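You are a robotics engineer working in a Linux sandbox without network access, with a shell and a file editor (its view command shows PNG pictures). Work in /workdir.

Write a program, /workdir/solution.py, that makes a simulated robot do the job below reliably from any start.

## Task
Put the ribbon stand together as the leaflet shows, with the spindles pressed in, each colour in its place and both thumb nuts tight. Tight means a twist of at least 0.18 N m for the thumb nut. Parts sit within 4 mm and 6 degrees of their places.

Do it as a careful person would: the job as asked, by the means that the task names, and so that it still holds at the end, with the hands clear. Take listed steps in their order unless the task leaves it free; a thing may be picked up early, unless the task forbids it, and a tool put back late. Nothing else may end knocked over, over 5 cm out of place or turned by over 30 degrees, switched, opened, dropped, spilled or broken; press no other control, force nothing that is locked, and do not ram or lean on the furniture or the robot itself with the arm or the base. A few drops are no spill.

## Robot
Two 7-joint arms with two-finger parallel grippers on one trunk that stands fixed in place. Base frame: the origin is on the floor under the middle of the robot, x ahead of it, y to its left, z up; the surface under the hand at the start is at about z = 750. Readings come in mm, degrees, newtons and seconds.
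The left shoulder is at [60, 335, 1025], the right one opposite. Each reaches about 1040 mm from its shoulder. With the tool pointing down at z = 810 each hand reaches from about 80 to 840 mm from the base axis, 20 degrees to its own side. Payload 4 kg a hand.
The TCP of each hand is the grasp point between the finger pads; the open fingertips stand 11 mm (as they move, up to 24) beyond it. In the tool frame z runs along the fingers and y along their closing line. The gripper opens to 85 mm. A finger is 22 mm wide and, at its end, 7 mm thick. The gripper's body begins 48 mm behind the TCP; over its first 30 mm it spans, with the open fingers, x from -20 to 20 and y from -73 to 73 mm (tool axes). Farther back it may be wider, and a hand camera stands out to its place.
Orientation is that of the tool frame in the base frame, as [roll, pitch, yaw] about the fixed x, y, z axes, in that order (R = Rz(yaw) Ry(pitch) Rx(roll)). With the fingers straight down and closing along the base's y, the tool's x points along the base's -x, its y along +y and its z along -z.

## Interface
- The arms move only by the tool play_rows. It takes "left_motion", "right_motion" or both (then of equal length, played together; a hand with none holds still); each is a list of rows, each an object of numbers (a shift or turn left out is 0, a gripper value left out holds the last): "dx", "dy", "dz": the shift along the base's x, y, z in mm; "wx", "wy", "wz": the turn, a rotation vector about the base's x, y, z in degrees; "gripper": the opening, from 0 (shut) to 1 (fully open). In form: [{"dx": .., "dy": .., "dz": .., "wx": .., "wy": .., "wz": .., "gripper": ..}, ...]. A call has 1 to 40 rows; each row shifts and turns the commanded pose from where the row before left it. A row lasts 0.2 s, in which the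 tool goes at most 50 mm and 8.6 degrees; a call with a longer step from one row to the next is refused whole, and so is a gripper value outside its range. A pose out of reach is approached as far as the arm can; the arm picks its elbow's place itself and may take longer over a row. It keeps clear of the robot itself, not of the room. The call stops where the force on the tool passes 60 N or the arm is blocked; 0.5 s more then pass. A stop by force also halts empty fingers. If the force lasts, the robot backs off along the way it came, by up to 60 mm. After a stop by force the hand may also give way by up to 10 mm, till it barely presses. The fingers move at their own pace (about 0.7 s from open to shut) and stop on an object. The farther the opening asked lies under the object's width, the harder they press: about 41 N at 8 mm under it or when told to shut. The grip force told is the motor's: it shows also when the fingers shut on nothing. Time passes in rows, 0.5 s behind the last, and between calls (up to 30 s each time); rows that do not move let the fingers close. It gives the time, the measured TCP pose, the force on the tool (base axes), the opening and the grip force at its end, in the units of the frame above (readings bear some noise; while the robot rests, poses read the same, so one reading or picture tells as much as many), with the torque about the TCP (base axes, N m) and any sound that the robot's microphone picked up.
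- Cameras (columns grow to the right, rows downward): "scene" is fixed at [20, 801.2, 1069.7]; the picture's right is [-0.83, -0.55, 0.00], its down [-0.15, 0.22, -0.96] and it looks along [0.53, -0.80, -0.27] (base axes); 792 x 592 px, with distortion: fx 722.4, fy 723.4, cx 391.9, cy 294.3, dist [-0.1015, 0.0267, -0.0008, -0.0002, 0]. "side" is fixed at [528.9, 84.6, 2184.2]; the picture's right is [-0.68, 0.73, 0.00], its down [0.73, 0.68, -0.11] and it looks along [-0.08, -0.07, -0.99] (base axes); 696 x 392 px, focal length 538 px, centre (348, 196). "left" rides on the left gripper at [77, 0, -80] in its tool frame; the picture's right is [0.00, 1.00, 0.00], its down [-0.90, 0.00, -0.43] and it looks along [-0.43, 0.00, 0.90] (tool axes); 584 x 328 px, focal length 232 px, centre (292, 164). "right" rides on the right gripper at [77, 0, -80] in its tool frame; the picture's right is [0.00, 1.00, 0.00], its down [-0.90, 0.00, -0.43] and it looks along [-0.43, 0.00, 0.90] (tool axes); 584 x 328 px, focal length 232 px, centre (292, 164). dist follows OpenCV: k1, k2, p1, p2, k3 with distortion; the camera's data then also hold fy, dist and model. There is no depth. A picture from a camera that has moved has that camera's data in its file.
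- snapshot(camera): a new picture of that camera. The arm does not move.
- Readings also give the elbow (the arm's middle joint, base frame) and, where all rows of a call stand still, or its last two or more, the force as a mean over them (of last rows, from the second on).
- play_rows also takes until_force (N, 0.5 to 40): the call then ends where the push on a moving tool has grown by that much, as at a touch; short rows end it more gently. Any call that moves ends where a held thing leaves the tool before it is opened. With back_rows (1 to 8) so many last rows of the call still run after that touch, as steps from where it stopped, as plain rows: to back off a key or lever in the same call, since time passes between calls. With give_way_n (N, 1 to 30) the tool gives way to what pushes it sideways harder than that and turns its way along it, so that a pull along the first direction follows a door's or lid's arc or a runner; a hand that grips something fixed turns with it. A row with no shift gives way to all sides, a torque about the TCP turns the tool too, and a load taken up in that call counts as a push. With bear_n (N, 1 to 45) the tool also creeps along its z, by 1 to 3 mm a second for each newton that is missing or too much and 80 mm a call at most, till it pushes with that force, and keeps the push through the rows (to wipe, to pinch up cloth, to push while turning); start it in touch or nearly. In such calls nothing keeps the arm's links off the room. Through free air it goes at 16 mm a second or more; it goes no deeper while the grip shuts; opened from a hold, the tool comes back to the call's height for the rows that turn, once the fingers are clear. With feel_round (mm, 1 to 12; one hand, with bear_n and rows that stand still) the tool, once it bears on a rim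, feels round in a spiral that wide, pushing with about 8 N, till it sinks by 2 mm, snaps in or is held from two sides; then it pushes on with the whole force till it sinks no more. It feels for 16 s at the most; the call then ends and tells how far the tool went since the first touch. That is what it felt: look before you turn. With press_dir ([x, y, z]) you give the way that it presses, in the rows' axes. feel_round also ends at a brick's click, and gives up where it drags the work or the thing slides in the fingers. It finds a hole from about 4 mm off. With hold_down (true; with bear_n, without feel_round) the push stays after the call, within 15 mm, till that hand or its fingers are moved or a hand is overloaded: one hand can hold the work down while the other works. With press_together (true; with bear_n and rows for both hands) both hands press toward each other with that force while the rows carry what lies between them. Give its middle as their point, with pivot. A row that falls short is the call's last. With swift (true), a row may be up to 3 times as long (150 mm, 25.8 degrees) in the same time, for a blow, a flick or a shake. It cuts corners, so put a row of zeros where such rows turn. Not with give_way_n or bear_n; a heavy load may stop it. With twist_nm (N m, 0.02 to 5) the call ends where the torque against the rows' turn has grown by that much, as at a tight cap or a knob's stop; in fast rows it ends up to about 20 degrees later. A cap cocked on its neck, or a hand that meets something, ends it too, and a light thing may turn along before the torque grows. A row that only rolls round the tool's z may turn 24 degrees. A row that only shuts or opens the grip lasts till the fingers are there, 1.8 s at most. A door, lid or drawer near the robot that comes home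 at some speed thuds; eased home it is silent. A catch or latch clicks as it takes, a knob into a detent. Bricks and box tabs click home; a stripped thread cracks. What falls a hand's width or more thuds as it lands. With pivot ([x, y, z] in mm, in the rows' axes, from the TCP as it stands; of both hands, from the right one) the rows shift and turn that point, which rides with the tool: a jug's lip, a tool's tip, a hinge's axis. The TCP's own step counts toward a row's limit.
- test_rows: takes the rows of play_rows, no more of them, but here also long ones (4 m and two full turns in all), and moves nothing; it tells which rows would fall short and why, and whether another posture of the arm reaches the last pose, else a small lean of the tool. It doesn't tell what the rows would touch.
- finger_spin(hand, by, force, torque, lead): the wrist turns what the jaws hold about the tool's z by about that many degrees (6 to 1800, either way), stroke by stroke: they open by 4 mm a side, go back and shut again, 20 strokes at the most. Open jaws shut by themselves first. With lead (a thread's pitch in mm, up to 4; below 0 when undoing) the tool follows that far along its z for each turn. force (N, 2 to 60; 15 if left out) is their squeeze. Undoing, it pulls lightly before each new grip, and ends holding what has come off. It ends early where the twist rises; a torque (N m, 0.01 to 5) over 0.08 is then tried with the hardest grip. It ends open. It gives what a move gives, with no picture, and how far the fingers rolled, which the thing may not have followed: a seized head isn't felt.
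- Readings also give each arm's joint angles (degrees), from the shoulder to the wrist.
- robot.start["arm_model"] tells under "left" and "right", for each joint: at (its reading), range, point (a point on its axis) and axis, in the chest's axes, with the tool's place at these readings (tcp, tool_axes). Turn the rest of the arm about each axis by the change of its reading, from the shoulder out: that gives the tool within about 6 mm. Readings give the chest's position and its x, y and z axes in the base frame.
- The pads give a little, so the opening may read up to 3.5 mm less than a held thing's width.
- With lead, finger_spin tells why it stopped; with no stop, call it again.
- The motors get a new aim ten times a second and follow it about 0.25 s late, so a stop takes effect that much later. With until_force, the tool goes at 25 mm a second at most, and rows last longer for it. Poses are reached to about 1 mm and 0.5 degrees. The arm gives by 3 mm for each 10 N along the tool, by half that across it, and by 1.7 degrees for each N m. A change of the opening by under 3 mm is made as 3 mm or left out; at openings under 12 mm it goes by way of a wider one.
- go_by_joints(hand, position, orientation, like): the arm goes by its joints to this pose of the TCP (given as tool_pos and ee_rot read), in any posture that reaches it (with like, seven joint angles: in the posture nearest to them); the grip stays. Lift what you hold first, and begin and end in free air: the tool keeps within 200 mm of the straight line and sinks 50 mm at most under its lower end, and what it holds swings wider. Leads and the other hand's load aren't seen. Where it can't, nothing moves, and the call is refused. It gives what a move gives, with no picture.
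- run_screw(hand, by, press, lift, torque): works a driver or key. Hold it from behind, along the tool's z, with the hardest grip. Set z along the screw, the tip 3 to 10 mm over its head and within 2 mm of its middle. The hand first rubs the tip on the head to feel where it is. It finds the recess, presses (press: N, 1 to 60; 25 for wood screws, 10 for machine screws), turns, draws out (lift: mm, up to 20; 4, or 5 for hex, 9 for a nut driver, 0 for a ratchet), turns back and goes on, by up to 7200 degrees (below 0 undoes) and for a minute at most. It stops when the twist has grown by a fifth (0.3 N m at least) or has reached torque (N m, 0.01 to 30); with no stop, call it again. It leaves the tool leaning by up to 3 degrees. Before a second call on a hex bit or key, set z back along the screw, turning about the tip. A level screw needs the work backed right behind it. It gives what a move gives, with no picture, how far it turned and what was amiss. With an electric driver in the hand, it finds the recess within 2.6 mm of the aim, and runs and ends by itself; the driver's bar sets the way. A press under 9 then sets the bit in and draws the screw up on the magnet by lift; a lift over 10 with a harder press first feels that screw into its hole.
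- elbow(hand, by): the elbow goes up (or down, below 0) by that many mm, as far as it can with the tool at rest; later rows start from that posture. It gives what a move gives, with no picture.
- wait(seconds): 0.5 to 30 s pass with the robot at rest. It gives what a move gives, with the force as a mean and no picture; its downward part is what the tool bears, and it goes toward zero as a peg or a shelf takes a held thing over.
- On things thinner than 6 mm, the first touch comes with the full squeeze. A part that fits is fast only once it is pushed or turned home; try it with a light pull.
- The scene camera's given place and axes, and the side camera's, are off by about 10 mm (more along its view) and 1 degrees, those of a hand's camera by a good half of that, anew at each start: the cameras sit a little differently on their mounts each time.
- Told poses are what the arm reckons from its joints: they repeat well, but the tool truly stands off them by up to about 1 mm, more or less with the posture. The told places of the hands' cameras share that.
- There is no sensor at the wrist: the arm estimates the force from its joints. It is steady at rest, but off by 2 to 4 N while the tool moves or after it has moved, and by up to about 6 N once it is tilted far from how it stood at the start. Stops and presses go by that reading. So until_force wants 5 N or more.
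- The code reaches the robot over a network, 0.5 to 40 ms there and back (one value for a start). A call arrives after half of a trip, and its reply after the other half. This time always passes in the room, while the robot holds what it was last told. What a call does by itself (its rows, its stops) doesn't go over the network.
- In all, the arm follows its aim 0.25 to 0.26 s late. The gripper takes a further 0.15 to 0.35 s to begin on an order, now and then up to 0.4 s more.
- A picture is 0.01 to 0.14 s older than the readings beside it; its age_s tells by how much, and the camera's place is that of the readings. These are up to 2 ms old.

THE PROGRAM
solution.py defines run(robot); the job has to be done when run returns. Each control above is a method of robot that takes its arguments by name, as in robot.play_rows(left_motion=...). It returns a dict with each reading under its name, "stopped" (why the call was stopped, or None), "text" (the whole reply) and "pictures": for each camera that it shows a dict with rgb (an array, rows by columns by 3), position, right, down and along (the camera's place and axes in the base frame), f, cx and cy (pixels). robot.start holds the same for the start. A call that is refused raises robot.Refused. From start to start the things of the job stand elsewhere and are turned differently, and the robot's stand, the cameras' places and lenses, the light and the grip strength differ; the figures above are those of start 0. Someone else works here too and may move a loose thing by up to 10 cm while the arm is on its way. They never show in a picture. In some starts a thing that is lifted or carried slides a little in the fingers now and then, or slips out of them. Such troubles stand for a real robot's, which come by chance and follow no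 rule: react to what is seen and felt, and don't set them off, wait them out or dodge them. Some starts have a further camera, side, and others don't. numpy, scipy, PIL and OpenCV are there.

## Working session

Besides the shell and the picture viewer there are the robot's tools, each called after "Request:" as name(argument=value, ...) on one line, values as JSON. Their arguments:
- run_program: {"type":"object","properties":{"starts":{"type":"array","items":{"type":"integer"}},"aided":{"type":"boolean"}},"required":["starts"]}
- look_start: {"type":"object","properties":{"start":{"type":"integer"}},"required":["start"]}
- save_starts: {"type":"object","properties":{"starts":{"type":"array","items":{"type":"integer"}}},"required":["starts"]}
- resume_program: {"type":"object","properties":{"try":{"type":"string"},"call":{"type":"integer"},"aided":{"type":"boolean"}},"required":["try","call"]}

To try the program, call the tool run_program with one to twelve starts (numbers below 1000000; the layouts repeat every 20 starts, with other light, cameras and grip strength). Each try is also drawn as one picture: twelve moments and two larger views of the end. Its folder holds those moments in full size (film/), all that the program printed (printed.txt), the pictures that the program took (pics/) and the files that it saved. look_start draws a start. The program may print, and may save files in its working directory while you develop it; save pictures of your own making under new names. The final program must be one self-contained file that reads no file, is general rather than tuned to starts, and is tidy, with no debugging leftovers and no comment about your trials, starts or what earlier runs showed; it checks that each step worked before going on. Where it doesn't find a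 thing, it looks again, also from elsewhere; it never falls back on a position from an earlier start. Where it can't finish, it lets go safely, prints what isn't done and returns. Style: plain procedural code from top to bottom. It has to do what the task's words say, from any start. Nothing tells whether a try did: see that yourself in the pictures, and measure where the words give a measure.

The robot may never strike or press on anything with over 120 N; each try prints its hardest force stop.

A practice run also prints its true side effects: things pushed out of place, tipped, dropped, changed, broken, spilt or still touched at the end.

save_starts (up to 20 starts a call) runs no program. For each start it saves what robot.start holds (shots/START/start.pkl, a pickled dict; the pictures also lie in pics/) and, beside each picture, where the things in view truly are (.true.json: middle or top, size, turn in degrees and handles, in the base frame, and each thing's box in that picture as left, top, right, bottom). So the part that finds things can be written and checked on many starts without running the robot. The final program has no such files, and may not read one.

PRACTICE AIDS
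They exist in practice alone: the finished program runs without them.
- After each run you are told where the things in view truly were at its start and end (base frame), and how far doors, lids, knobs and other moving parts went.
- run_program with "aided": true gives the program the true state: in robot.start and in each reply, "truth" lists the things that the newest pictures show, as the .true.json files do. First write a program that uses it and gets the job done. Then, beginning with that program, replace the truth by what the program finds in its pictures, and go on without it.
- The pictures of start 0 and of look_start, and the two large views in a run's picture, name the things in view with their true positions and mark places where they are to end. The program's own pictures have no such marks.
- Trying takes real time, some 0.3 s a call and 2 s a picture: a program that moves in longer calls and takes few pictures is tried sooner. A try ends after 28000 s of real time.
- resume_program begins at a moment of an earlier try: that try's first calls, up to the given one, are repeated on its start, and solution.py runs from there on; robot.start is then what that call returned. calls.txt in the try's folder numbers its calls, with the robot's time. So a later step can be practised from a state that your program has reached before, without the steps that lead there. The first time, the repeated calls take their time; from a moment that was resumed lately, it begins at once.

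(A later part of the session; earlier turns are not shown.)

```bash
cd /workdir; cat src/f_job.py
```

```text
# ---------------------------------------------------------------- the job

def list_parts():
    """Enters the stand and, in the leaflet's order, each part with its seat on the stand."""
    seats = [(f'spindle {i + 1}', 'spindle', (SPINDLE_X, y, SPINDLE_FOOT)) for i, y in enumerate(SPINDLE_YS)]
    for level, (stack, y) in itertools.product(range(4), zip(STACKS, SPINDLE_YS)):
        below = sum(SPOOL_HEIGHTS[colour] for colour in stack[:level])
        seats += [(colour, colour, (SPINDLE_X, y, COLLAR_TOP + below)) for colour in stack[level:level + 1]]
    seats += [('guide', 'guide', (GUIDE_X, 0, BASE_TOP)), ('bar', 'bar', (SPINDLE_X, 0, POST_TOP))]
    seats += [(f'nut {i + 1}', 'nut', (SPINDLE_X, y, STUD_TOP - 4)) for i, y in enumerate(POST_YS)]
    things.clear()
    things['stand'] = dict(name='stand', kind='stand', state='lost')
    for name, kind, seat in seats:
        things[name] = dict(name=name, kind=kind, seat=np.array(seat, float), state='lost', failures=[], turned=0,
                            fast=kind not in ('spindle', 'nut'))
    return list(things.values())[1:]


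def take_readings(robot):
    """Notes where the hands and their cameras are at the start."""
    state.update(robot=robot, reading=robot.start, working=None)
    for hand in HANDS:
        arm = robot.start['arm_model'][hand]
        state['aim'][hand] = np.array([0, 0, 0, math.copysign(180, arm['at'][6] * arm['axis'][6][2]), 0, 0])
        pose = state['aim'][hand] = measured(hand)
        picture, tool = robot.start['pictures'][hand], tool_axes(pose)
        axes = Rotation.from_matrix(np.array([picture['right'], picture['down'], picture['along']]).T).as_matrix()
        state['mount'][hand] = (picture['position'] - pose[:3]) @ tool, tool.T @ axes


def survey():
    """Looks over the table, calibrates both hand cameras on the spools, and finds the stand and the parts."""
    views, spools, regions = {}, {}, {}
    for hand, y in zip(HANDS, (320, -200)):
        plain_posture(hand, np.array([540, y, 1020, 0, 25, 0.]))
        views[hand] = [look(hand)]
        find_spools(views[hand], WORKSPACE, spools)
    places = np.array([spool['at'] for spool in spools.values()]).reshape(-1, 3)
    for hand, side in zip(HANDS, (1, -1)):
        own = places[side * (places[:, 1] - places[:, 1].mean()) > 0] if len(places) > 5 else []
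        if not len(own):
            return False
        middle, state['working'] = np.median(own, 0), None
        views[hand] += look_round(hand, middle + [20, 0, 20], [(-65, 25), (0, 0), (65, 25)], 930)
        if calibrate(hand, views[hand]) > .6:
            views[hand] = look_round(hand, middle + [20, 0, 20], [(75, 10), (30, 25), (-30, 0), (-75, 20)], 930)
            if calibrate(hand, views[hand]) > 1:
                return False
        views[hand] += look_round(hand, middle + [120, 0, 40], [(40, 30), (-40, 30)], 945)
        regions[hand] = (middle[0] - 120, middle[0] + 220, middle[1] - 190, middle[1] + 190)
    park('left')
    state['survey'], spools = views['left'] + views['right'], {}
    for name in ('stand', 'bar'):
        spot(things[name], state['survey'], WORKSPACE)
    for hand in HANDS:
        find_spools(views[hand], regions[hand], spools)
    for colour, found in spools.items():
        note(things[colour], found)
    for kind in ('guide', 'spindle', 'nut'):
        found = sorted((thing for hand in HANDS for thing in find(kind, views[hand], regions[hand])), key=lambda thing: -thing['quality'])
        for thing in (thing for thing in things.values() if thing['kind'] == kind):
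            if found:
                note(thing, found[0])
                found = [other for other in found if np.linalg.norm(other['at'] - thing['at']) > 22]
    for thing in things.values():
        if thing['state'] == 'lost':
            search(thing)
    state['cups'] = [dict(thing, kind='cup', name='cup') for thing in known_things() if thing['kind'] == 'spindle']
    return things['stand']['state'] != 'lost'


def nearer_hand(point):
    return min(HANDS, key=lambda hand: np.linalg.norm(point - SHOULDERS[hand]))


def is_clear(finds):
    best = max(finds, key=weight, default=None)
    return bool(best) and best['quality'] > .53 and best['seen'] > 120


def search(thing):
    """Looks for a thing from four sides: about where it was last, then all over the table till a find is clear.

    Returns whether it is found."""
    kind, finds, others = thing['kind'], [], [other['at'] for other in known_things()]
    x, y, _ = np.median(others, 0) if others else (500, 50, 0)
    places = [middle_of(thing)] if 'at' in thing else []
    places += [np.array([x + dx, y + dy, TRAY]) for dx in (60, -90) for dy in (300, -280, 0)]
    thing['searches'] = thing.get('searches', 0) + 1
    spread = (45, 25, 60)[(thing['searches'] - 1) % 3]
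    for place in places:
        hand, place, views = nearer_hand(place), np.r_[place[:2], TRAY + 10], []
        for turn, side in ((-spread, -90), (-spread, 90), (spread, 90), (spread, -90)):
            yaw = azimuth(hand, place) + turn
            views += look_round(hand, place + side * about_z(yaw)[:, 1], [(yaw, 15)], 950)
        region = around(place, 280 if is_long(thing) else 170)
        finds += find_again(thing, views) + find(kind, views, region)
        if not is_clear(finds) and 'at' in thing:
            finds += find_fallen(kind, views, region)
        if is_clear(finds):
            break
    if finds:
        note(thing, max(finds, key=weight))
    return bool(finds)


def take(thing, plan):
    """Picks a thing up, looking at it twice on the way down. Leaves it held, or else loose or lost."""
    hand, width, (yaw, lean) = plan['hand'], GRIPS[thing['kind']][0], plan['take'][3:5]
    middle, top, guard = middle_of(thing), bottom_and_top(thing)[1], {} if is_upright(thing) else {'until_force': 12}
    if not travel(hand, viewpoint(hand, middle, CLEAR + 35, yaw, np.clip(lean, 0, 34)), width=width + plan['room'] + 20):
        thing['failures'].append((hand, plan['take']))
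        return
    views = []
    for near in (False, True):
        views = [look(hand)] + views * (not is_upright(thing))
        if not spot(thing, views, around(middle, 260 if is_long(thing) else 160)):
            thing['failures'].append((hand, plan['take']))
            return
        pose = raised(grip_pose(thing, plan['offset'], square_yaw(thing, yaw), plan['lean']), plan['rise'])
        if np.abs(pose - plan['take']).max() > 6:
            return
        if near:
            move(hand, [at_least(pose, top + 36)], width=width + plan['room'])
            move(hand, [pose], step=5, until_force=8)
        else:
            move(hand, [at_least(pose, CLEAR + 30)], step=22, width=width + plan['room'])
            move(hand, [at_least(pose, top + 42)], step=22, **guard)
    short = measured(hand)[2] - pose[2]
    if 1.5 < short < 5:
        move(hand, [raised(state['aim'][hand], 1)])
    if short < min(5, overlap(thing, pose[4]) - plan['rise'] - 1.5) and np.abs(measured(hand) - pose)[[0, 1, 3]].max() < 3:
        set_fingers(hand, 0)
        if holds(hand, thing):
            now, axis = measured(hand), long_axis(thing)
            tool = tool_axes(now)
            centred = ((thing['at'] - now[:3]) @ tool) * [1, 0, 1]
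            squared = Rotation.align_vectors([axis - tool[:, 1] * (axis @ tool[:, 1])], [axis])[0].as_matrix() @ thing['axes']
            thing.update(state='held', hand=hand, grip=(centred, tool.T @ squared), origin=(dict(thing), pose), shifted=False)
            move(hand, [raised(pose, 22)], step=8)
            return
        set_fingers(hand, width + plan['room'])
    thing['failures'].append((hand, plan['take']))
    move(hand, [at_least(state['aim'][hand], CLEAR + 30)], step=20)


def pose_at(goal, near):
    """The pose, turned like the given one, in which the held thing is where the goal puts it."""
    (offset, axes), tool = goal['grip'], tool_axes(near)
    tool = Rotation.align_vectors([goal['axes'][:, 2]], [tool @ axes[:, 2]])[0].as_matrix() @ tool
    if is_long(goal):
        tool = about_z(wrapped(2 * (heading(goal['axes'][:, 0]) - heading(tool @ axes[:, 0]))) / 2) @ tool
    return pose_of(goal['at'] - tool @ offset, tool, near[3])


def set_down(thing, goal, near):
    """Lays the held thing down at a goal on the table. Leaves it loose, or else still held or lost."""
    hand, pose = thing['hand'], pose_at(dict(goal, grip=thing['grip']), near)
    if travel(hand, raised(pose, 50)) and thing['state'] == 'held':
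        lower(hand, pose, 7)
        set_fingers(hand, GRIPS[thing['kind']][0] + WIDE_ROOM)
        thing.update(at=goal['at'], axes=goal['axes'], state='loose')
        move(hand, [at_least(state['aim'][hand], CLEAR + 30)], step=20)


def toward_hand(guide, pose):
    """A shift of 1 mm along the seated guide, from its middle toward a hand in this pose."""
    along = things['stand']['axes'][:, 1]
    return np.r_[along * np.sign(along @ (pose[:3] - seated(guide)['at'])), 0, 0, 0]


def line_up(thing, plan, height):
    """Measures the held thing against the stand in one picture and brings it over its seat, its foot at this height.

    The guide is kept 4 mm short of the nearer channel's end. Returns the pose that seats it so, or None on a mishap."""
    hand = plan['hand']
    if thing['state'] != 'held':
        return None
    view = look(hand)
    if thing['kind'] != 'guide' or thing['shifted']:
        spot_in_hand(thing, view)
    if not spot_stand([view]) and plan['lean'] < STEEP_LEAN:
        return None
    pose = pose_at(seated(thing), plan['leave'])
    if thing['kind'] == 'guide':
        pose -= 4 * toward_hand(thing, pose)
    above = raised(pose, height - thing['seat'][2])
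    if np.abs(above - state['aim'][hand])[[0, 1, 3]].max() > 15:
        return None
    move(hand, [at_least(above, state['aim'][hand][2]), at_least(above, min(above[2] + 25, state['aim'][hand][2]))], step=20)
    short = lower(hand, above, 9) if thing['state'] == 'held' else 0
    if short > 3 and is_long(thing):
        thing['shifted'] = True
    elif short > 3:  # It touches too early, so it has slid down in the fingers.
        slide = short + height - ENTRIES[thing['kind']]
        thing.update(grip=(thing['grip'][0] - slide * tool_axes(above)[2], thing['grip'][1]), shifted=True)
    return pose if thing['state'] == 'held' and np.abs(measured(hand) - above).max() < 3 else None


def lower(hand, pose, force):
    """Goes down to a pose, or till something stays in the way. Returns how far above the pose the hand ends."""
    for _ in range(3):
        before = measured(hand)[2]
        if move(hand, [pose], step=5, until_force=force) or abs(measured(hand)[2] - before) < 1.5 or measured(hand)[2] - pose[2] < 2:
            break
        stopped_at = measured(hand)[2]
        move(hand, [raised(state['aim'][hand], 3)])
        move(hand, [at_least(pose, stopped_at - 4)], step=2, until_force=force)
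        if measured(hand)[2] > stopped_at - 1.5:
            break
    return measured(hand)[2] - pose[2]


def press(hand):
    """Presses down ever harder till something snaps home. Returns whether it did."""
    snaps, height = state['snaps'], measured(hand)[2]
    for force in (26, 32, 38, 44):
        if state['snaps'] == snaps and measured(hand)[2] > height - 12:
            bear(hand, force)
    return state['snaps'] > snaps


def insert(thing, plan, pose):
    """Lowers the held thing into its seat, feeling for the hole if it lands beside it. Returns whether it is in."""
    hand, kind, snaps = plan['hand'], thing['kind'], state['snaps']
    depth = ENTRIES[kind] - thing['seat'][2]
    goal = raised(pose, 5.5 if kind == 'guide' else plan['drop'] or -.5)
    entered = pose[2] + depth - min(10, max(2.2, depth * .35))
    lower(hand, goal, 7)
    if measured(hand)[2] > entered and thing['state'] == 'held':
        bear(hand, 20 if kind == 'spindle' else 9, feel_round=3 + (kind == 'spindle') + 3 * (plan['lean'] > STEEP_LEAN))
        if kind != 'spindle' and goal[2] + 2 < measured(hand)[2] < entered:
            lower(hand, np.r_[state['aim'][hand][:2], goal[2], state['aim'][hand][3:]], 7)
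    if kind == 'bar':
        entered = pose[2] + 5
        if measured(hand)[2] > entered and thing['state'] == 'held':  # One end is on its stud, the other has to find its own.
            bear(hand, 7, turns=[.3] * 6 + [-.3] * 12 + [.3] * 6)
    is_in = measured(hand)[2] <= entered
    if kind == 'spindle' and thing['state'] == 'held' and (is_in or thing['shifted']):
        thing['fast'] = state['snaps'] > snaps or press(hand)
        is_in = thing['fast'] or not thing['shifted']
    if thing['state'] != 'held' or not is_in:
        thing['shifted'] = True
        return False
    if kind == 'guide':  # With the nearer end against its channel's end, the other one is over its own channel.
        move(hand, [at_least(state['aim'][hand], goal[2]) + 10 * toward_hand(thing, pose)], step=2, trim=0, until_force=9)
    return True


def place(thing, plan):
    """Carries the held thing to its seat and lets go of it there. Leaves it placed, or else still held or lost."""
    hand, entry = plan['hand'], ENTRIES[thing['kind']]
    options = seat_options(hand, thing, plan['offset'], plan['lean'])
    if not options:
        set_down(thing, *thing['origin'])
        return
    _, plan['leave'], plan['drop'] = min(options, key=lambda option: option[0] + abs(option[1][3] - plan['leave'][3]) / 150)
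    pose = None
    if plan['lean'] > STEEP_LEAN:  # Over the seat, the camera will look past most of the stand.
        spot_stand(look_round(hand, things['stand']['at'] + 20 * UP, [(plan['leave'][3], 15)], 990, width=None))
    if thing['state'] == 'held' and travel(hand, raised(pose_at(seated(thing), plan['leave']), CLEAR - TABLE - thing['seat'][2])):
        for height in (entry + 12, entry + 4)[thing['kind'] in SPOOL_HEIGHTS:]:
            pose = line_up(thing, plan, height)
            if pose is None:
                break
    if pose is not None and insert(thing, plan, pose):
        set_fingers(hand, GRIPS[thing['kind']][0] + NARROW_ROOM)
        thing.update(seated(thing), state='placed')
    else:
        thing['failures'].append((hand, plan['leave']))
    move(hand, [at_least(state['aim'][hand], CLEAR + 30)], step=20)


def fit_near_seat(thing, views):
    """A copy of the thing, moved from its seat onto the edges in the views. A long one may also have an end up."""
    trial = seated(thing)
    across, along, _ = trial['axes'].T
    if is_long(thing):
        fit([trial], views, [np.r_[along, 0, 0, 0] * 1.3, np.r_[UP, 0, 0, 0] * .8, np.r_[0, 0, 0, across] / 130], 14)
    trial['quality'], trial['seen'] = fit([trial], views, flat_moves(trial), 1)
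    return trial


def seen_seated(thing, hand):
    """Looks, from more sides if need be, whether a thing sits on its seat. Leaves it placed, or else loose or lost."""
    (yaw, lean), views, trial = state['aim'][hand][3:5], [], None
    for yaw in yaw + np.array([0, 45, 90]) * math.copysign(1, azimuth(hand, thing['at']) - yaw):
        thing.update(seated(thing), state='loose')
        point, side = thing['at'] + 20 * UP, about_z(yaw)[:, 1]
        if is_long(thing):  # Only a slanting view shows whether an end is up.
            point -= side * (side @ thing['axes'][:, 0]) * (1000 - thing['at'][2]) / 2
        view = look_round(hand, point, [(yaw, min(lean, 34))], CLEAR + 45)
        views += view * spot_stand(view)
        thing.update(seated(thing), state='lost')
        trial = fit_near_seat(thing, views)
        if looks_right(trial, views, expected=True) and np.linalg.norm(trial['at'] - thing['at']) < 4:
            thing['state'] = 'placed'
            return True
    if looks_right(trial, views, expected=True):
        note(thing, trial)
    return False


def note_turn(nut, angle):
    """Notes that a nut was turned down its stud by this angle, as far as the bar lets it."""
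    nut['turned'] += angle
    nut['seat'][2] = max(POST_TOP + 12, nut['seat'][2] - angle / 360)
    nut.update(seated(nut))


def felt_twists(hand, stroke):
    """Makes a stroke step by step, and returns the torque against it at each step."""
    twists = []
    for pose in stroke:
        move(hand, [pose], rest=0, trim=0)
        twists.append(state['reading'][hand + '_torque'][2])
    return twists


def turn_leaning(nut, hand, lean, first, last):
    """Screws a nut down with a leaning hand, stroke by stroke, till it twists back firmly. Returns whether it did."""
    yaws = np.linspace(first, last, math.ceil((first - last) / 7.5) + 1)
    stroke = [grip_pose(nut, 0, yaw, lean) for yaw in yaws]
    free, twists = np.mean(felt_twists(hand, stroke[1:])), []
    for _ in range(int(3600 / (first - last))):
        stroke = [grip_pose(nut, 0, yaw, lean) for yaw in yaws]
        move(hand, stroke[::-1], rest=0)
        set_fingers(hand, 0)
        if not holds(hand, nut):
            break
        if nut['turned'] > 1700:
            twists += felt_twists(hand, stroke[1:])
        else:
            move(hand, stroke[1:], rest=0, trim=0)
        if not holds(hand, nut):
            break
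        set_fingers(hand, GRIPS['nut'][0] + 10)
        note_turn(nut, first - last)
        if nut['turned'] > 2500 and np.mean(twists[-24:]) - free > .17:
            return True
    return False


def spin_upright(nut, hand):
    """Screws a nut down with an upright hand till it has run down its stud and twists back. Returns whether it did."""
    for _ in range(5):
        state['reading'] = state['robot'].finger_spin(hand=hand, by=900, torque=.25, lead=1, force=25)
        state['aim'][hand][3] = azimuth(hand, nut['at'])
        state['aim'][hand] = measured(hand)
        note_turn(nut, abs(state['reading']['fingers rolled']))
        if state['reading']['stopped']:
            break
    return 'twist' in str(state['reading']['stopped']) and nut['turned'] > 1700


def reach_for(thing, hand, yaw, lean):
    """Brings the open fingers round a thing that sits on the stand. Returns whether they got there."""
    travel(hand, at_least(raised(grip_pose(thing, 0, yaw, lean), 35), CLEAR + 28), width=GRIPS[thing['kind']][0] + WIDE_ROOM)
    if not spot_stand([look(hand)]):
        return False
    pose = grip_pose(thing, 0, yaw, lean)
    move(hand, [at_least(pose, bottom_and_top(thing)[1] + 28)])
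    return lower(hand, pose, 8) < 3


def make_fast(thing):
    """Screws a nut that sits on its stud down tight, or presses a spindle home in its hole. Returns whether it is fast."""
    if thing['kind'] == 'nut':
        ways = choose_strokes(thing)
        if not ways:
            return False
        lean, hand, first, last = ways
        fast = reach_for(thing, hand, first if lean else (first + last) / 2, lean)
        fast = fast and (turn_leaning(thing, hand, lean, first, last) if lean else spin_upright(thing, hand))
    else:
        ways = [(cost, hand, pose[3], lean) for hand in HANDS for lean in (0, 12, 24) for cost, pose, _ in seat_options(hand, thing, 0, lean)]
        if not ways:
            return False
        _, hand, yaw, lean = min(ways)
        fast = reach_for(thing, hand, yaw, lean)
        if fast:  # One that snapped home as it fell in makes no second sound, but bears the whole force.
            height = measured(hand)[2]
            set_fingers(hand, 0)
            fast = holds(hand, thing) and (press(hand) or measured(hand)[2] > height - 5)
    set_fingers(hand, GRIPS[thing['kind']][0] + WIDE_ROOM)
    move(hand, [at_least(state['aim'][hand], CLEAR + 40)], step=20)
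    return fast


def move_aside(thing):
    """Lays a loose thing on a bare place of the table, if there is a way. Returns whether there was one."""
    plan = choose_detour(thing, ways_to_take(thing))
    if plan:
        take(thing, plan)
        if thing['state'] == 'held':
            set_down(thing, plan['goal'], plan['leave'])
    return bool(plan)


def make_room(thing):
    """Deals with the nearest part that may be in the way of a thing: an alike one goes first, a spool is moved aside."""
    for other in sorted(known_things(), key=lambda other: np.linalg.norm((middle_of(other) - middle_of(thing))[:2])):
        if other is thing or other['state'] != 'loose' or np.linalg.norm((middle_of(other) - middle_of(thing))[:2]) > 140:
            continue
        if other['kind'] == thing['kind'] and ways_to_take(other):
            for key in ('at', 'axes', 'failures'):
                thing[key], other[key] = other[key], thing[key]
            return True
        if other['kind'] in SPOOL_HEIGHTS and move_aside(other):
            return True
    return False


def fit_part(thing):
    """Brings one part from wherever it is to its seat. Returns whether it is there."""
    plan = None
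    for _ in range(16):
        if thing['state'] == 'lost':
            if not search(thing):
                return False
        elif thing['state'] == 'loose':
            plan = choose_grip(thing, ways_to_take(thing))
            if (not plan or plan['cost'] > FAIR_COST) and move_aside(thing):
                plan = None
            elif plan:
                take(thing, plan)
            elif not make_room(thing):
                thing['state'] = 'lost'
        if thing['state'] == 'held' and plan:
            place(thing, plan)
        elif any(other['state'] == 'held' for other in things.values()):
            return False
        off_seat = np.linalg.norm((thing['at'] - seated(thing)['at'])[:2])
        if thing['state'] != 'held' and off_seat < (5 if thing['state'] == 'loose' else 15) and seen_seated(thing, state['working']):
            return True
    return False


def let_go():
    """Sets down what is still held where it was taken, and draws the working hand back."""
    for thing in things.values():
        if thing['state'] == 'held':
            set_down(thing, *thing['origin'])
    if state['working']:
        park(state['working'])


def run(robot):
    parts = list_parts()
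    take_readings(robot)
    try:
        for part in parts if survey() else []:
            if not fit_part(part):
                break
            part['fast'] = part['fast'] or make_fast(part) or make_fast(part)
    except robot.Refused as refusal:
        print('The robot refused a move:', refusal)
    let_go()
    undone = [part['name'] + (' (not fast)' if part['state'] == 'placed' else '') for part in parts
              if part['state'] != 'placed' or not part['fast']]
    print('Not done: ' + ', '.join(undone) if undone else 'The ribbon stand is put together.')
```

```bash
cd /workdir; cat src/a_geom.py src/d_move.py src/e_plan.py src/z_dev.py
```

```text
"""Puts the ribbon stand together with two arms and their hand cameras.

Lengths are in mm, angles in degrees. A hand's pose is [x, y, z, yaw, lean, roll]: yaw is the side its camera is
on, and lean tips the fingers toward that side. A thing is a dict with its kind, the middle of its foot (at), its
axes and its state (loose, lost, held or placed).
"""
import colorsys
import functools
import itertools
import math

import cv2
import numpy as np
from scipy.optimize import least_squares
from scipy.spatial.transform import Rotation

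HANDS = ('left', 'right')
UP = np.array([0., 0., 1.])
TABLE, TRAY = 750., 754.
WORKSPACE = (260, 900, -540, 680)
LEAST_LEAN, STEEP_LEAN, MOST_LEAN = -37, 40, 66

# The stand's x points from the guide to the spindles, its y to the leaflet's left.
BASE_TOP, POST_TOP, STUD_TOP = 20.5, 115., 137.
SPINDLE_X, SPINDLE_YS, POST_YS, GUIDE_X, CHANNEL_YS = 18., (82., 0., -82.), (132., -132.), -42., (105.3, -105.3)
SPINDLE_FOOT, COLLAR_TOP = 7., 24.
STACKS = (('white', 'red', 'pink'), ('yellow', 'green', 'purple'), ('black', 'orange', 'blue', 'brown'))
SPOOL_HEIGHTS = dict(white=42, yellow=28, black=21, red=21, green=28, orange=21, pink=21, purple=28, blue=21, brown=21)

state = {'aim': {}, 'mount': {}, 'working': None, 'snaps': 0, 'cups': []}
things = {}


# ---------------------------------------------------------------- shapes

def polyline(corners, spacing=4.):
    """Rows of a point and its tangent along a closed polygon."""
    corners = np.array(corners, float)
    rows = []
    for a, b in zip(corners, np.roll(corners, -1, 0)):
        length = np.linalg.norm(b - a)
        n = max(1, int(length / spacing))
        rows += [np.r_[a + (b - a) * (i + .5) / n, (b - a) / length] for i in range(n)]
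    return np.array(rows)


def ring(x, y, z, radius, spacing=3.5):
    """Rows of a point and its tangent along a level circle."""
    a = np.linspace(0, 2 * np.pi, max(16, int(2 * np.pi * radius / spacing)), endpoint=False)
    return np.c_[x + radius * np.cos(a), y + radius * np.sin(a), z + 0 * a, -np.sin(a), np.cos(a), 0 * a]


def rectangle(x, y, z, hx, hy):
    return polyline([(x - hx, y - hy, z), (x + hx, y - hy, z), (x + hx, y + hy, z), (x - hx, y + hy, z)])


def shape(edges, rods=(), boxes=(), flanks=(), rims=()):
    """A kind of thing. Its bulk is rods (x, y, radius, foot, top) and boxes (x, y, half x, half y, foot, top). What shows
    of it is sharp edges, round flanks (x, y, radius at the foot and at the top, foot, top) and thin rims (radius, foot, top)."""
    return dict(edges=np.vstack(edges), rods=rods, boxes=boxes, flanks=flanks, rims=rims)


def build_shapes():
    posts = [(SPINDLE_X, y, radius, foot, top) for y in POST_YS for radius, foot, top in ((8, BASE_TOP, POST_TOP), (3, POST_TOP, STUD_TOP))]
    comb = [(-110, 0), (-110, 40)]
    for y in (-82, 0, 82):
        comb += [(y - 13, 40), (y - 13, 16), (y + 13, 16), (y + 13, 40)]
    comb += [(110, 40), (110, 0)]
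    shapes = dict(
        stand=shape([rectangle(0, 0, BASE_TOP, 55, 145)] + [ring(SPINDLE_X, y, BASE_TOP, 6.2) for y in SPINDLE_YS]
                    + [ring(SPINDLE_X, y, POST_TOP, 8) for y in POST_YS] + [rectangle(GUIDE_X, y, 34, 8.2, 9.2) for y in CHANNEL_YS],
                    rods=posts, boxes=[(0, 0, 55, 145, 0, BASE_TOP)] + [(GUIDE_X, y, 8.2, 9.2, BASE_TOP, 34) for y in CHANNEL_YS],
                    flanks=[(x, y, radius, radius, foot, top) for x, y, radius, foot, top in posts]),
        spindle=shape([ring(0, 0, 0, 6), ring(0, 0, 119, 3)],
                      rods=[(0, 0, 6, 0, 110), (0, 0, 4.5, 110, 114), (0, 0, 3, 114, 119), (0, 0, 11, 14, 17)],
                      flanks=[(0, 0, 6, 6, 0, 14), (0, 0, 6, 6, 17, 110), (0, 0, 6, 3, 110, 119)], rims=[(11, 14, 17)]),
        guide=shape([polyline([(x, y, z) for y, z in comb]) for x in (-4, 4)]
                    + [[(x, y, z, 1, 0, 0) for y, z in comb for x in np.arange(-2.5, 3)]],
                    boxes=[(0, 0, 4, 110, 0, 16)] + [(0, y, 4, half, 14, 40) for y, half in ((-102.5, 7.5), (-41, 28), (41, 28), (102.5, 7.5))]),
        bar=shape([rectangle(0, 0, 12, 14, 145)] + [ring(0, y, 12, 7) for y in SPINDLE_YS] + [ring(0, y, 12, 3.6) for y in POST_YS],
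                  boxes=[(0, 0, 14, 145, 0, 12)]),
        nut=shape([ring(0, 0, 14.3, 3.6), ring(0, 0, 14.3, 13)], rods=[(0, 0, 13, 6, 14.3), (0, 0, 6, 0, 6)]),
        cup=shape([ring(0, 0, 14, 10)], rods=[(0, 0, 10, 0, 14)]))
    for colour, height in SPOOL_HEIGHTS.items():
        radii = (6.4, 28) if colour == 'white' else (6.4, 9.2, 21.6, 28)
        shapes[colour] = shape([ring(0, 0, height, radius) for radius in radii], rods=[(0, 0, 28, 0, height)])
        shapes[colour]['lying'] = shape([ring(0, 0, z, radius) for z in (0, height) for radius in (6.4, 28)],
                                        rods=[(0, 0, 26, 0, height)], flanks=[(0, 0, 26, 26, 2, height - 2)])
    return shapes


SHAPES = build_shapes()


def about_z(angle):
    return Rotation.from_euler('z', angle, degrees=True).as_matrix()


def tipped(angle):
    """The axes of a thing whose top is tipped toward x by this angle."""
    return Rotation.from_euler('y', angle, degrees=True).as_matrix()


def tilt_of(thing):
    return math.degrees(math.acos(np.clip(thing['axes'][2, 2], -1, 1)))


def height_of(kind):
    return SHAPES[kind]['edges'][:, 2].max()


def middle_of(thing):
    return thing['at'] + thing['axes'][:, 2] * height_of(thing['kind']) / 2


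def solids(thing):
    """The convex parts of a thing, each given by points on it."""
    form = SHAPES[thing['kind']]
    parts = [[rectangle(x, y, z, hx, hy) for z in ends] for x, y, hx, hy, *ends in form['boxes']]
    parts += [[ring(x, y, z, radius) for z in ends] for x, y, radius, *ends in form['rods']]
    return [np.vstack(part)[:, :3] @ thing['axes'].T + thing['at'] for part in parts]


def bottom_and_top(thing):
    heights = np.vstack(solids(thing))[:, 2]
    return heights.min(), heights.max()


def is_long(thing):
    return bool(SHAPES[thing['kind']]['boxes'])


def is_upright(thing):
    return tilt_of(thing) < 5


def is_lying(thing):
    return tilt_of(thing) > 75


def looks_of(thing):
    """The shape by which a thing shows, as it stands or lies."""
    form = SHAPES[thing['kind']]
    return form.get('lying', form) if is_lying(thing) else form


def heading(vector):
    return math.degrees(math.atan2(vector[1], vector[0]))


def wrapped(angle):
    return (angle + 180) % 360 - 180


def tool_axes(pose):
    return Rotation.from_euler('ZXY', [pose[3], pose[5], -pose[4]], degrees=True).as_matrix() @ np.diag([1., -1., -1.])


def fingertip(opening):
    """How far the fingertips stand beyond the TCP."""
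    return math.sqrt(57.15 ** 2 - (opening / 2 - 5.5) ** 2) - 32.9


def gripper_parts(opening):
    """The gripper as convex outlines in the tool's y and z, each with its extent along x."""
    pad, tip = opening / 2, fingertip(opening)
    swing = math.radians(34) - math.asin((pad - 5.5) / 57.15)
    knuckle_y, knuckle_z = 30.6 + 31.8 * math.cos(swing), -83 + 31.8 * math.sin(swing)
    finger = [(pad, tip), (pad + 7, tip), (pad + 12, tip - 5), (pad + 30, tip - 48), (pad, tip - 38)]
    outer = [(pad + 1, tip - 38), (pad + 14, tip - 38), (pad + 30, tip - 48), (knuckle_y + 6, knuckle_z + 4),
             (knuckle_y + 4, knuckle_z - 7), (26, -90)]
    inner = [(pad + 2, tip - 39), (pad + 14, tip - 41), (pad + 14, tip - 49), (18, -82), (6, -82), (6, -72)]
    parts = [([(side * y, z) for y, z in outline], -half, half)
             for side in (-1, 1) for outline, half in ((finger, 11), (outer, 13), (inner, 20))]
    for half_y, z0, z1, x0, x1 in ((22, -48, -80, -20, 20), (40, -76, -200, -40, 40), (28, -74, -120, -60, -28),
                                   (46, -68, -115, 40, 100), (40, -200, -355, -48, 48)):
        parts.append(([(-half_y, z0), (half_y, z0), (half_y, z1), (-half_y, z1)], x0, x1))
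    return parts


# ---------------------------------------------------------------- moving

SHOULDERS = dict(left=np.array([60., 335., 1025.]), right=np.array([60., -335., 1025.]))
CLEAR, SLIDE_ROOM = TABLE + STUD_TOP + 12, 20


def pose_of(position, axes, near_yaw):
    yaw, roll, pitch = Rotation.from_matrix(axes @ np.diag([1., -1., -1.])).as_euler('ZXY', degrees=True)
    return np.r_[position, near_yaw + wrapped(yaw - near_yaw), -pitch, roll]


def measured(hand):
    axes = Rotation.from_euler('xyz', state['reading'][hand + '_ee_rot'], degrees=True).as_matrix()
    return pose_of(state['reading'][hand + '_tool_pos'], axes, state['aim'][hand][3])


def opening(hand):
    return state['reading'][hand + '_opening']


def azimuth(hand, point):
    return heading(point[:3] - SHOULDERS[hand])


def wrist(hand, pose):
    """Where the wrist is, from the shoulder."""
    return pose[:3] - 309.5 * tool_axes(pose)[:, 2] - SHOULDERS[hand]


def reaches(hand, pose):
    turn = 125 if pose[4] > 12 else 182
    return 270 < np.linalg.norm(wrist(hand, pose)) < 720 and abs(pose[3] - azimuth(hand, pose)) < turn


def within_reach(hand, pose):
    """The pose, shifted level toward or away from the shoulder as far as the arm needs."""
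    x, y, z = wrist(hand, pose)
    distance = np.clip(math.hypot(x, y), 310, math.sqrt(705 ** 2 - z ** 2))
    return pose + np.array([x, y, 0, 0, 0, 0]) * (distance / math.hypot(x, y) - 1)


def raised(pose, by):
    return pose + [0, 0, by, 0, 0, 0]


def at_least(pose, z):
    return raised(pose, max(0, z - pose[2]))


def holds(hand, thing):
    return -5 < opening(hand) - GRIPS[thing['kind']][0] < 3


def play(hand, rows, **options):
    """Plays rows with one hand and keeps track of what it holds and hears. Returns why it was stopped, if it was."""
    for i in range(0, len(rows), 40):
        state['reading'] = state['robot'].play_rows(**{hand + '_motion': rows[i:i + 40]}, **options)
        state['snaps'] += 'snap' in str(state['reading'].get('heard'))
        if state['reading']['stopped']:
            break
    for thing in things.values():
        if thing['state'] == 'held' and thing['hand'] == hand:
            pose, (offset, axes) = measured(hand), thing['grip']
            thing['at'], thing['axes'] = pose[:3] + tool_axes(pose) @ offset, tool_axes(pose) @ axes
            thing['state'] = 'held' if holds(hand, thing) else 'lost'
    return state['reading']['stopped']


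def move(hand, poses, step=40, width=None, rest=1, trim=.4, **options):
    """Moves along straight lines through the poses, resting at each. Returns whether the hand got there.

    The next move makes up for the share trim of what the hand ends off its aim."""
    rows, last = [], state['aim'][hand]
    for pose in poses:
        count = math.ceil(max(np.linalg.norm((pose - last)[:3]) / step, np.linalg.norm((pose - last)[3:]) / 8))
        path = np.linspace(last, pose, count + 1)
        for a, b in zip(path, path[1:]):
            turn = Rotation.from_matrix(tool_axes(b) @ tool_axes(a).T).as_rotvec(degrees=True)
            rows.append(dict(zip(('dx', 'dy', 'dz', 'wx', 'wy', 'wz'), np.r_[(b - a)[:3], turn].tolist())))
        rows, last = rows + [{} for _ in range(rest if count else 0)], pose
    rows = rows or [{}]
    if width is not None:
        rows[0]['gripper'] = min(1, width / 85)
    stopped = play(hand, rows, **options)
    state['aim'][hand] = last
    error = measured(hand) - last
    arrived = not stopped and np.abs(error).max() < 3.5
    state['aim'][hand] = last + error * (trim if arrived else 1)
    return arrived


def set_fingers(hand, width):
    play(hand, [{'gripper': min(1, width / 85)}])


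def bear(hand, force, turns=(0,) * 10, **options):
    """Presses straight down with a force, and meanwhile makes these small turns about the vertical."""
    play(hand, [{'wz': turn} for turn in turns], bear_n=force, press_dir=[0, 0, -1], **options)
    state['aim'][hand] = measured(hand)


def plain_posture(hand, pose):
    """Goes by the joints to a high pose, so that the elbow ends up on top and no joint is near its end."""
    orientation = Rotation.from_matrix(tool_axes(pose)).as_euler('xyz', degrees=True)
    try:
        state['reading'] = state['robot'].go_by_joints(hand=hand, position=pose[:3].tolist(), orientation=orientation.tolist(),
                                                       like=[0, 25, 0, 75, 0, 70, 0])
    except state['robot'].Refused:
        move(hand, [pose])
        return
    state['aim'][hand] = pose
    state['aim'][hand] = measured(hand)


def clear_height(pose):
    """The height at which a hand that is turned as in this pose clears everything, also if its load slides down."""
    tool = tool_axes(pose)
    loads = [dict(t, at=tool @ t['grip'][0], axes=tool @ t['grip'][1]) for t in things.values() if t['state'] == 'held']
    return CLEAR - min([-28] + [bottom_and_top(load)[0] - SLIDE_ROOM for load in loads])


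def travel(hand, goal, width=None):
    """Goes to a pose at a height that clears everything, after the other hand has made room. Returns whether it got there."""
    if state['working'] not in (None, hand):
        park(state['working'])
    state['working'] = hand
    height = max(clear_height(state['aim'][hand]), clear_height(goal))
    for attempt in range(3):
        if attempt == 2:
            move(hand, [at_least(state['aim'][hand], height + 70)])
            plain_posture(hand, np.r_[SHOULDERS[hand][:2] + [450, 0], height + 70, 0, 0, 0])
        if state['aim'][hand][2] < height - 3 and np.abs(state['aim'][hand] - goal).max() > 8:
            move(hand, [at_least(state['aim'][hand], height)], step=25)
        start, end = state['aim'][hand], at_least(goal, state['aim'][hand][2] if attempt == 1 else height)
        middle = within_reach(hand, (start + end) / 2)
        detour = [middle] if np.linalg.norm(middle - (start + end) / 2) > 25 else []
        if move(hand, detour + [end, goal], width=width, rest=2):
            return True
    return False


def park(hand):
    """Draws a hand back to its own side."""
    side = 1 if hand == 'left' else -1
    travel(hand, np.array([400, side * 430, CLEAR + 45, side * 45, 0, 0.]))
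    state['working'] = None


def look(hand):
    picture = state['robot'].snapshot(camera=hand)['pictures'][hand]
    return make_view(hand, picture, measured(hand), opening(hand))


def viewpoint(hand, point, height, yaw, lean):
    """The pose at this height from which the camera sees the point just ahead of the fingers."""
    pose = np.array([0, 0, height, yaw, lean, 0.])
    offset, axes = state['mount'][hand]
    eye, ray = tool_axes(pose) @ offset, tool_axes(pose) @ axes @ [0, -.14, 1]
    pose[:2] = (point - eye - ray * (point[2] - height - eye[2]) / ray[2])[:2]
    return within_reach(hand, pose)


def look_round(hand, point, angles, height, width=85):
    """Pictures of a point from several sides, given as pairs of yaw and lean."""
    views = []
    for yaw, lean in angles:
        travel(hand, viewpoint(hand, point, height, yaw, lean), width=width)
        views.append(look(hand))
    return views


# ---------------------------------------------------------------- choosing a grip

# Each kind's width, the height at which it is gripped, how far that lies from the fingertips, and by how much the
# grip may be shifted along its length.
GRIPS = dict(spindle=(12, 79, 12, (0, -15, 15, -30, 27)), guide=(8, 34, 5, (-41, 41)), bar=(28, 9, 5, (0, -55, 55)), nut=(26, 11.3, 6, (0,)),
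             **{colour: (56, height - 5, 8, (0,)) for colour, height in SPOOL_HEIGHTS.items()})
# The height on the stand at which each kind's foot first meets what it goes on or into.
ENTRIES = dict(spindle=BASE_TOP, guide=34, bar=STUD_TOP, nut=STUD_TOP, **dict.fromkeys(SPOOL_HEIGHTS, SPINDLE_FOOT + 119))
WIDE_ROOM, NARROW_ROOM = 16, 8
FAIR_COST = 16


@functools.cache
def gripper_points(widths):
    """Points all over the gripper at these openings, in the tool's axes."""
    points = []
    for outline, x0, x1 in gripper_parts(widths[0])[:6] + gripper_parts(widths[1]):
        corners = np.array([(0, y, z) for y, z in outline], float)
        rim = np.vstack([corners, polyline(corners, 7)[:, :3]])
        points += [rim + [x, 0, 0] for x in np.linspace(x0, x1, 2 + (x1 - x0) // 8)]
        points += [rim * scale + corners.mean(0) * (1 - scale) + [x, 0, 0] for x in (x0, x1) for scale in (.7, .4, .1)]
    return np.vstack(points)


def pillars(thing):
    """What a thing puts in the way from above: for each of its parts the middle of its top, level axes, half sides and rounding."""
    form, at, axes = SHAPES[thing['kind']], thing['at'], thing['axes']
    if is_upright(thing) or is_long(thing):
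        return ([(at + axes @ [x, y, top], axes[:2, :2], (hx, hy), 0) for x, y, hx, hy, _, top in form['boxes']]
                + [(at + axes @ [x, y, top], np.eye(2), (0, 0), radius) for x, y, radius, _, top in form['rods']])
    return [(at + axes[:, 2] * z + UP * radius * math.hypot(*axes[:2, 2]), np.eye(2), (0, 0), radius)
            for _, _, radius, foot, top in form['rods'] for z in np.linspace(foot, top, 2 + int(top - foot) // 8)]


def lifts_needed(points, obstacles, margins):
    """How far the points would have to rise to stand above the pillars, made wider by each of the margins."""
    lifts, points = np.zeros(len(margins)), points[points[:, 2].argsort()]
    for top, axes, half, radius in obstacles:
        low = points[:np.searchsorted(points[:, 2], top[2] + 2)]
        distance = np.hypot(*np.maximum(0, np.abs((low - top)[:, :2] @ axes) - half).T) - radius
        if distance.min(initial=1000) < max(margins):
            lifts = np.maximum(lifts, [top[2] + 2 - low[distance < margin, 2].min(initial=1000) for margin in margins])
    return lifts


def overlap(thing, lean):
    """How far the lowest corner of the fingertips lies below the gripped point."""
    return GRIPS[thing['kind']][2] * math.cos(math.radians(lean)) + 11 * abs(math.sin(math.radians(lean)))


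def grip_pose(thing, offset, yaw, lean):
    """The pose in which the hand grips the thing, such that it has this lean once the thing is upright."""
    width, height, inset, _ = GRIPS[thing['kind']]
    height = max(height, 2.5 + overlap(thing, lean))
    if thing['kind'] == 'guide':  # The finger links, 47 mm up, have to pass between two spools.
        offset += 47 * math.tan(math.radians(lean))
    ahead, _, up = thing['axes'][:, 2] @ about_z(yaw)
    point = [0, offset * np.sign(about_z(yaw)[:, 0] @ thing['axes'][:, 1]), height] if is_long(thing) else [0, 0, height + offset]
    pose = np.array([0, 0, 0, yaw, lean - heading((up, ahead)), 0.])
    pose[:3] = thing['at'] + thing['axes'] @ point - tool_axes(pose)[:, 2] * (fingertip(width) - inset)
    return pose


def long_axis(thing):
    return thing['axes'][:, 1 if is_long(thing) else 2]


def square_yaw(thing, yaw):
    """The yaw nearest to this one at which the fingers close squarely on the thing."""
    if is_upright(thing) and not is_long(thing):
        return yaw
    return yaw + wrapped(2 * (heading(long_axis(thing)) - yaw)) / 2


def grip_options(hand, thing, offset, lean, room, slack=0):
    """The reachable poses in which the hand can hold the thing, each with its cost and how far it has to stay above.

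    It may stay above by the slack, or as far as the fingertips still get hold of a tilted thing."""
    width = GRIPS[thing['kind']][0]
    points = gripper_points((width, width + room))
    near = [pillar for other in known_things() + state['cups'] if other['name'] != thing['name'] for pillar in pillars(other)
            if np.linalg.norm((pillar[0] - thing['at'])[:2]) - max(pillar[2]) < 140 + pillar[0][2] - TABLE + 2 * abs(lean)]
    ahead, floor = azimuth(hand, thing['at']), bottom_and_top(thing)[0]
    options = []
    for yaw in sorted({round(square_yaw(thing, ahead + turn), 3) for turn in range(-120, 121, 8)}):
        pose = grip_pose(thing, offset, yaw, lean)
        high = raised(pose, CLEAR - floor)
        if LEAST_LEAN < pose[4] < MOST_LEAN and reaches(hand, pose) and reaches(hand, high):
            body = points @ tool_axes(pose).T + pose[:3]
            lifts = np.maximum(max(0, floor + .5 - body[:, 2].min()), lifts_needed(body, near, (1.2, 4.5, 9)))
            if lifts[0] <= (slack if is_upright(thing) else overlap(thing, pose[4]) - 3.5):
                strain = max(0, np.linalg.norm(wrist(hand, high)) - 690) / 15 + ((yaw - ahead) / 100) ** 2 + abs(pose[4]) / 12
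                crowding = min(3, lifts[1] - lifts[0]) + min(3, lifts[2] - lifts[1]) / 2
                failures = sum(max(0, 1 - np.linalg.norm((p - pose) * [1, 1, .5, 1.5, 1.5, 0]) / 45) for h, p in thing['failures'] if h == hand)
                shortfall = lifts[0] / 10 + 1.5 * max(0, lifts[0] - slack - 8.5)
                options.append((strain + crowding + shortfall + 4 * failures, pose, max(lifts[0], min(slack, lifts[1]))))
    return options


def seated(thing):
    """The thing as it will sit on the stand."""
    stand = things['stand']
    return dict(thing, at=stand['at'] + stand['axes'] @ thing['seat'], axes=stand['axes'])


def seat_options(hand, thing, offset, lean):
    """The poses in which the hand can let go of the thing on its seat, or as little above it as the fingers need."""
    drop = min(55, max(0, ENTRIES[thing['kind']] - thing['seat'][2] - 8)) if thing['kind'] != 'spindle' else 0
    usable = 0 <= lean <= (MOST_LEAN if thing['kind'] == 'spindle' else 34)
    return grip_options(hand, seated(thing), offset, lean, NARROW_ROOM, drop) if usable else []


def ways_to_take(thing):
    """All ways in which a hand can take the thing, the plainest first."""
    leans, ways = [0, 8, 15, 24, 34], []
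    if not is_upright(thing):
        leans = [lean + side * tilt_of(thing) for lean in (-34, -24, -12, 0, 12, 24, 36, 50) for side in (1, -1)]
    for lean, room, offset, hand in itertools.product(leans, (WIDE_ROOM, NARROW_ROOM), GRIPS[thing['kind']][3], HANDS):
        extra = abs(offset) / (50 if is_long(thing) else 15) + 3 * (room == NARROW_ROOM)
        ways += [dict(hand=hand, offset=offset, lean=lean, room=room, take=raised(pose, rise), rise=rise, cost=cost + extra)
                 for cost, pose, rise in grip_options(hand, thing, offset, lean, room)]
    return sorted(ways, key=lambda way: way['cost'])


def choose_grip(thing, ways, goal=None):
    """The best plan to take the thing in one of these ways to a goal on the table, or else to its seat. None if there is none."""
    best, leaves = None, {}
    for way in ways:
        if best and way['cost'] > best['cost']:
            break
        hand, offset, lean = grip = way['hand'], way['offset'], way['lean']
        if grip not in leaves:
            leaves[grip] = grip_options(hand, goal, offset, lean, WIDE_ROOM) if goal else seat_options(hand, thing, offset, lean)
        for cost, leave, drop in leaves[grip]:
            cost += way['cost'] + abs(way['take'][3] - leave[3]) / 150
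            if not best or cost < best['cost']:
                best = dict(way, goal=goal, leave=leave, drop=drop, cost=cost)
    return best


def choose_detour(thing, ways):
    """A plan that lays the thing on a bare place of the table from which it can be brought to its seat, or None."""
    lying = thing['kind'] == 'spindle' and not is_upright(thing)
    places = sorted(bare_places(state['survey']), key=lambda place: np.linalg.norm(place - thing['at']))
    for place, turn in itertools.product(places, (90, -90, 135, -135) if lying else (90,)):
        goal = dict(thing, at=place, axes=about_z(turn) @ tipped(93 * lying), failures=[])
        goal['at'] = place + (place - middle_of(goal)) * [1, 1, 0] + (TABLE - bottom_and_top(goal)[0]) * UP
        plan = choose_grip(thing, ways, goal)
        onward = plan and choose_grip(goal, ways_to_take(goal))
        if onward and onward['cost'] < FAIR_COST:
            return plan
    return None


def choose_strokes(nut):
    """The hand, the lean and the range of yaws that best turn a nut: upright if an arm reaches it so."""
    for lean in (0, 20, 28, 34):
        ranges = []
        for hand in HANDS:
            yaws = azimuth(hand, nut['at']) + np.arange(-75, 76, 5)
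            yaws = [yaw for yaw in yaws if reaches(hand, raised(grip_pose(nut, 0, yaw, lean), 10))]
            if len(yaws) > (20 if lean < 34 else 4):
                ranges.append((np.linalg.norm(wrist(hand, grip_pose(nut, 0, np.mean(yaws), lean))), hand, max(yaws), min(yaws)))
        if ranges:
            return lean, *min(ranges)[1:]
    return None


# ---- development logging (not part of the final program)
import pickle as _pickle, time as _time, traceback as _tb, copy as _copy
np.set_printoptions(precision=1, suppress=True, linewidth=200)
_L, _S = [], []
def _log(*a):
    _L.append(f"{state['reading']['clock']:7.1f} " + ' '.join(map(str, a)))
def _wrap(name, before=None, after=None):
    f = globals()[name]
    def g(*a, **k):
        if before: before(*a, **k)
        r = f(*a, **k)
        if after: after(r, *a, **k)
        return r
    globals()[name] = g
def _extra():
    r = state['reading']
    return ' '.join(l for l in r['text'].split('\n') if not l.startswith(('clock', 'left_', 'right_', 'chest', 'left joints', 'right joints')))[:200]
def _moved(r, hand, poses, **k):
    rd = state['reading']
    _log('  move', hand[0], poses[-1], 'err', measured(hand) - poses[-1], 'F', rd[hand + '_ft_force'], 'o', opening(hand), 'el', np.round(rd[hand + '_joint angles']).astype(int), k.get('until_force', ''), _extra())
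_wrap('move', after=_moved)
_wrap('plain_posture', after=lambda r, h, p: _moved(r, h, [p]))
_wrap('set_fingers', after=lambda r, h, w: _log('  fingers', h[0], w, '->', opening(h), 'Tz', state['reading'][h + '_torque'][2], _extra()))
_wrap('bear', after=lambda r, h, f, **k: _log('  bear', h[0], f, k, r, measured(h), _extra()))
def _truth(thing):
    key = {'stand': 'base', 'bar': 'top bar'}.get(thing['kind'], thing['kind'])
    ts = [t for t in state.get('truth') or [] if key in t['name']]
    if not ts or 'at' not in thing: return ''
    h = {'stand': 137, 'spindle': 119, 'bar': 12, 'guide': 40}.get(thing['kind']) or SPOOL_HEIGHTS.get(thing['kind'], 14)
    c = thing['at'] + thing['axes'][:, 2] * h / 2
    t = min(ts, key=lambda t: np.linalg.norm(c - t['centre']))
    return f"vs truth {c - t['centre']} tilt {t.get('tilt')}"
def _look(hand):
    r = state['robot'].snapshot(camera=hand)
    p = r['pictures'][hand]
    state['truth'] = r.get('truth')
    _S.append(dict(p, cam=hand, truth=r.get('truth'), pose=measured(hand), opening=opening(hand), things=_copy.deepcopy(things), mount=dict(state['mount']), clock=state['reading']['clock'], tag=_tb.extract_stack()[-2].name))
    _log('  look', len(_S) - 1, hand[0], _S[-1]['tag'])
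    return make_view(hand, p, measured(hand), opening(hand))
look = _look
_Q = [None]
_wrap('fit', after=lambda r, *a: _Q.__setitem__(0, f'q{r[0]:.2f} n{r[1]}'))
def _tilt(t): return round(math.degrees(math.acos(min(1, t['axes'][2, 2]))), 1)
_wrap('spot', after=lambda r, t, *a: _log(' spot', t['name'], r, t.get('at'), f"q{t.get('quality', 0):.2f}", _Q[0], _truth(t)))
_wrap('spot_stand', after=lambda r, v: _log(' stand', r, things['stand']['at'], round(heading(things['stand']['axes'][:, 0]), 2), _Q[0], _truth(things['stand'])))
_G = [None]
_wrap('spot_in_hand', before=lambda t, v: _G.__setitem__(0, t['at']), after=lambda r, t, v: _log(' inhand', t['name'], r, 'shift', (t['at'] - _G[0]) @ tool_axes(v['pose']), 'tilt', _tilt(t), _Q[0], _truth(t)))
_wrap('calibrate', after=lambda r, h, v: _log(' calibrate', h, round(r, 2), state['mount'][h][0]))
_wrap('choose_grip', after=lambda r, t, *a: _log('PLAN', t['name'], r and dict(r, goal=r['goal'] and r['goal']['at'])))
_wrap('survey', after=lambda r: _log('SURVEY', r, [(t['name'], t['at'].round(), round(t['quality'], 2)) for t in things.values() if 'at' in t]))
_wrap('search', before=lambda t: _log('SEARCH', t['name']))
_wrap('take', after=lambda r, t, p: _log('TAKE', t['name'], t['state']))
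_wrap('place', after=lambda r, t, p: _log('PLACE', t['name'], t['state'], t.get('fast', '')))
_wrap('seen_seated', after=lambda r, t, h: _log('SEATED', t['name'], r, t['state'], _Q[0], _truth(t)))
_wrap('spin_upright', after=lambda r, t, h: _log(' spin', r, measured(h), _extra()))
_wrap('felt_twists', after=lambda r, h, s: _log(' TWISTS', r, round(np.mean(r), 3), opening(h)))
_wrap('make_fast', after=lambda r, t: _log('FAST', t['name'], r))
_wrap('set_down', after=lambda r, t, *a: _log('SETDOWN', t['name'], t['state']))
_wrap('make_room', after=lambda r, t: _log('ROOM', t['name'], r))
_wrap('find_fallen', after=lambda r, k, *a: _log(' fallen', k, [(t['at'].round(), round(tilt_of(t)), round(t['quality'], 2), t['seen'], _truth(t)) for t in r[:2]]))
_run = run
def run(robot):
    try:
        _run(robot)
    except BaseException:
        _L.append(_tb.format_exc()); print(_tb.format_exc()[-600:])
    open('log.txt', 'w').write('\n'.join(_L) + '\n')
    _pickle.dump(_S, open('shots.pkl', 'wb'))
    print('clock', state['reading']['clock'], 'pictures', len(_S))
```

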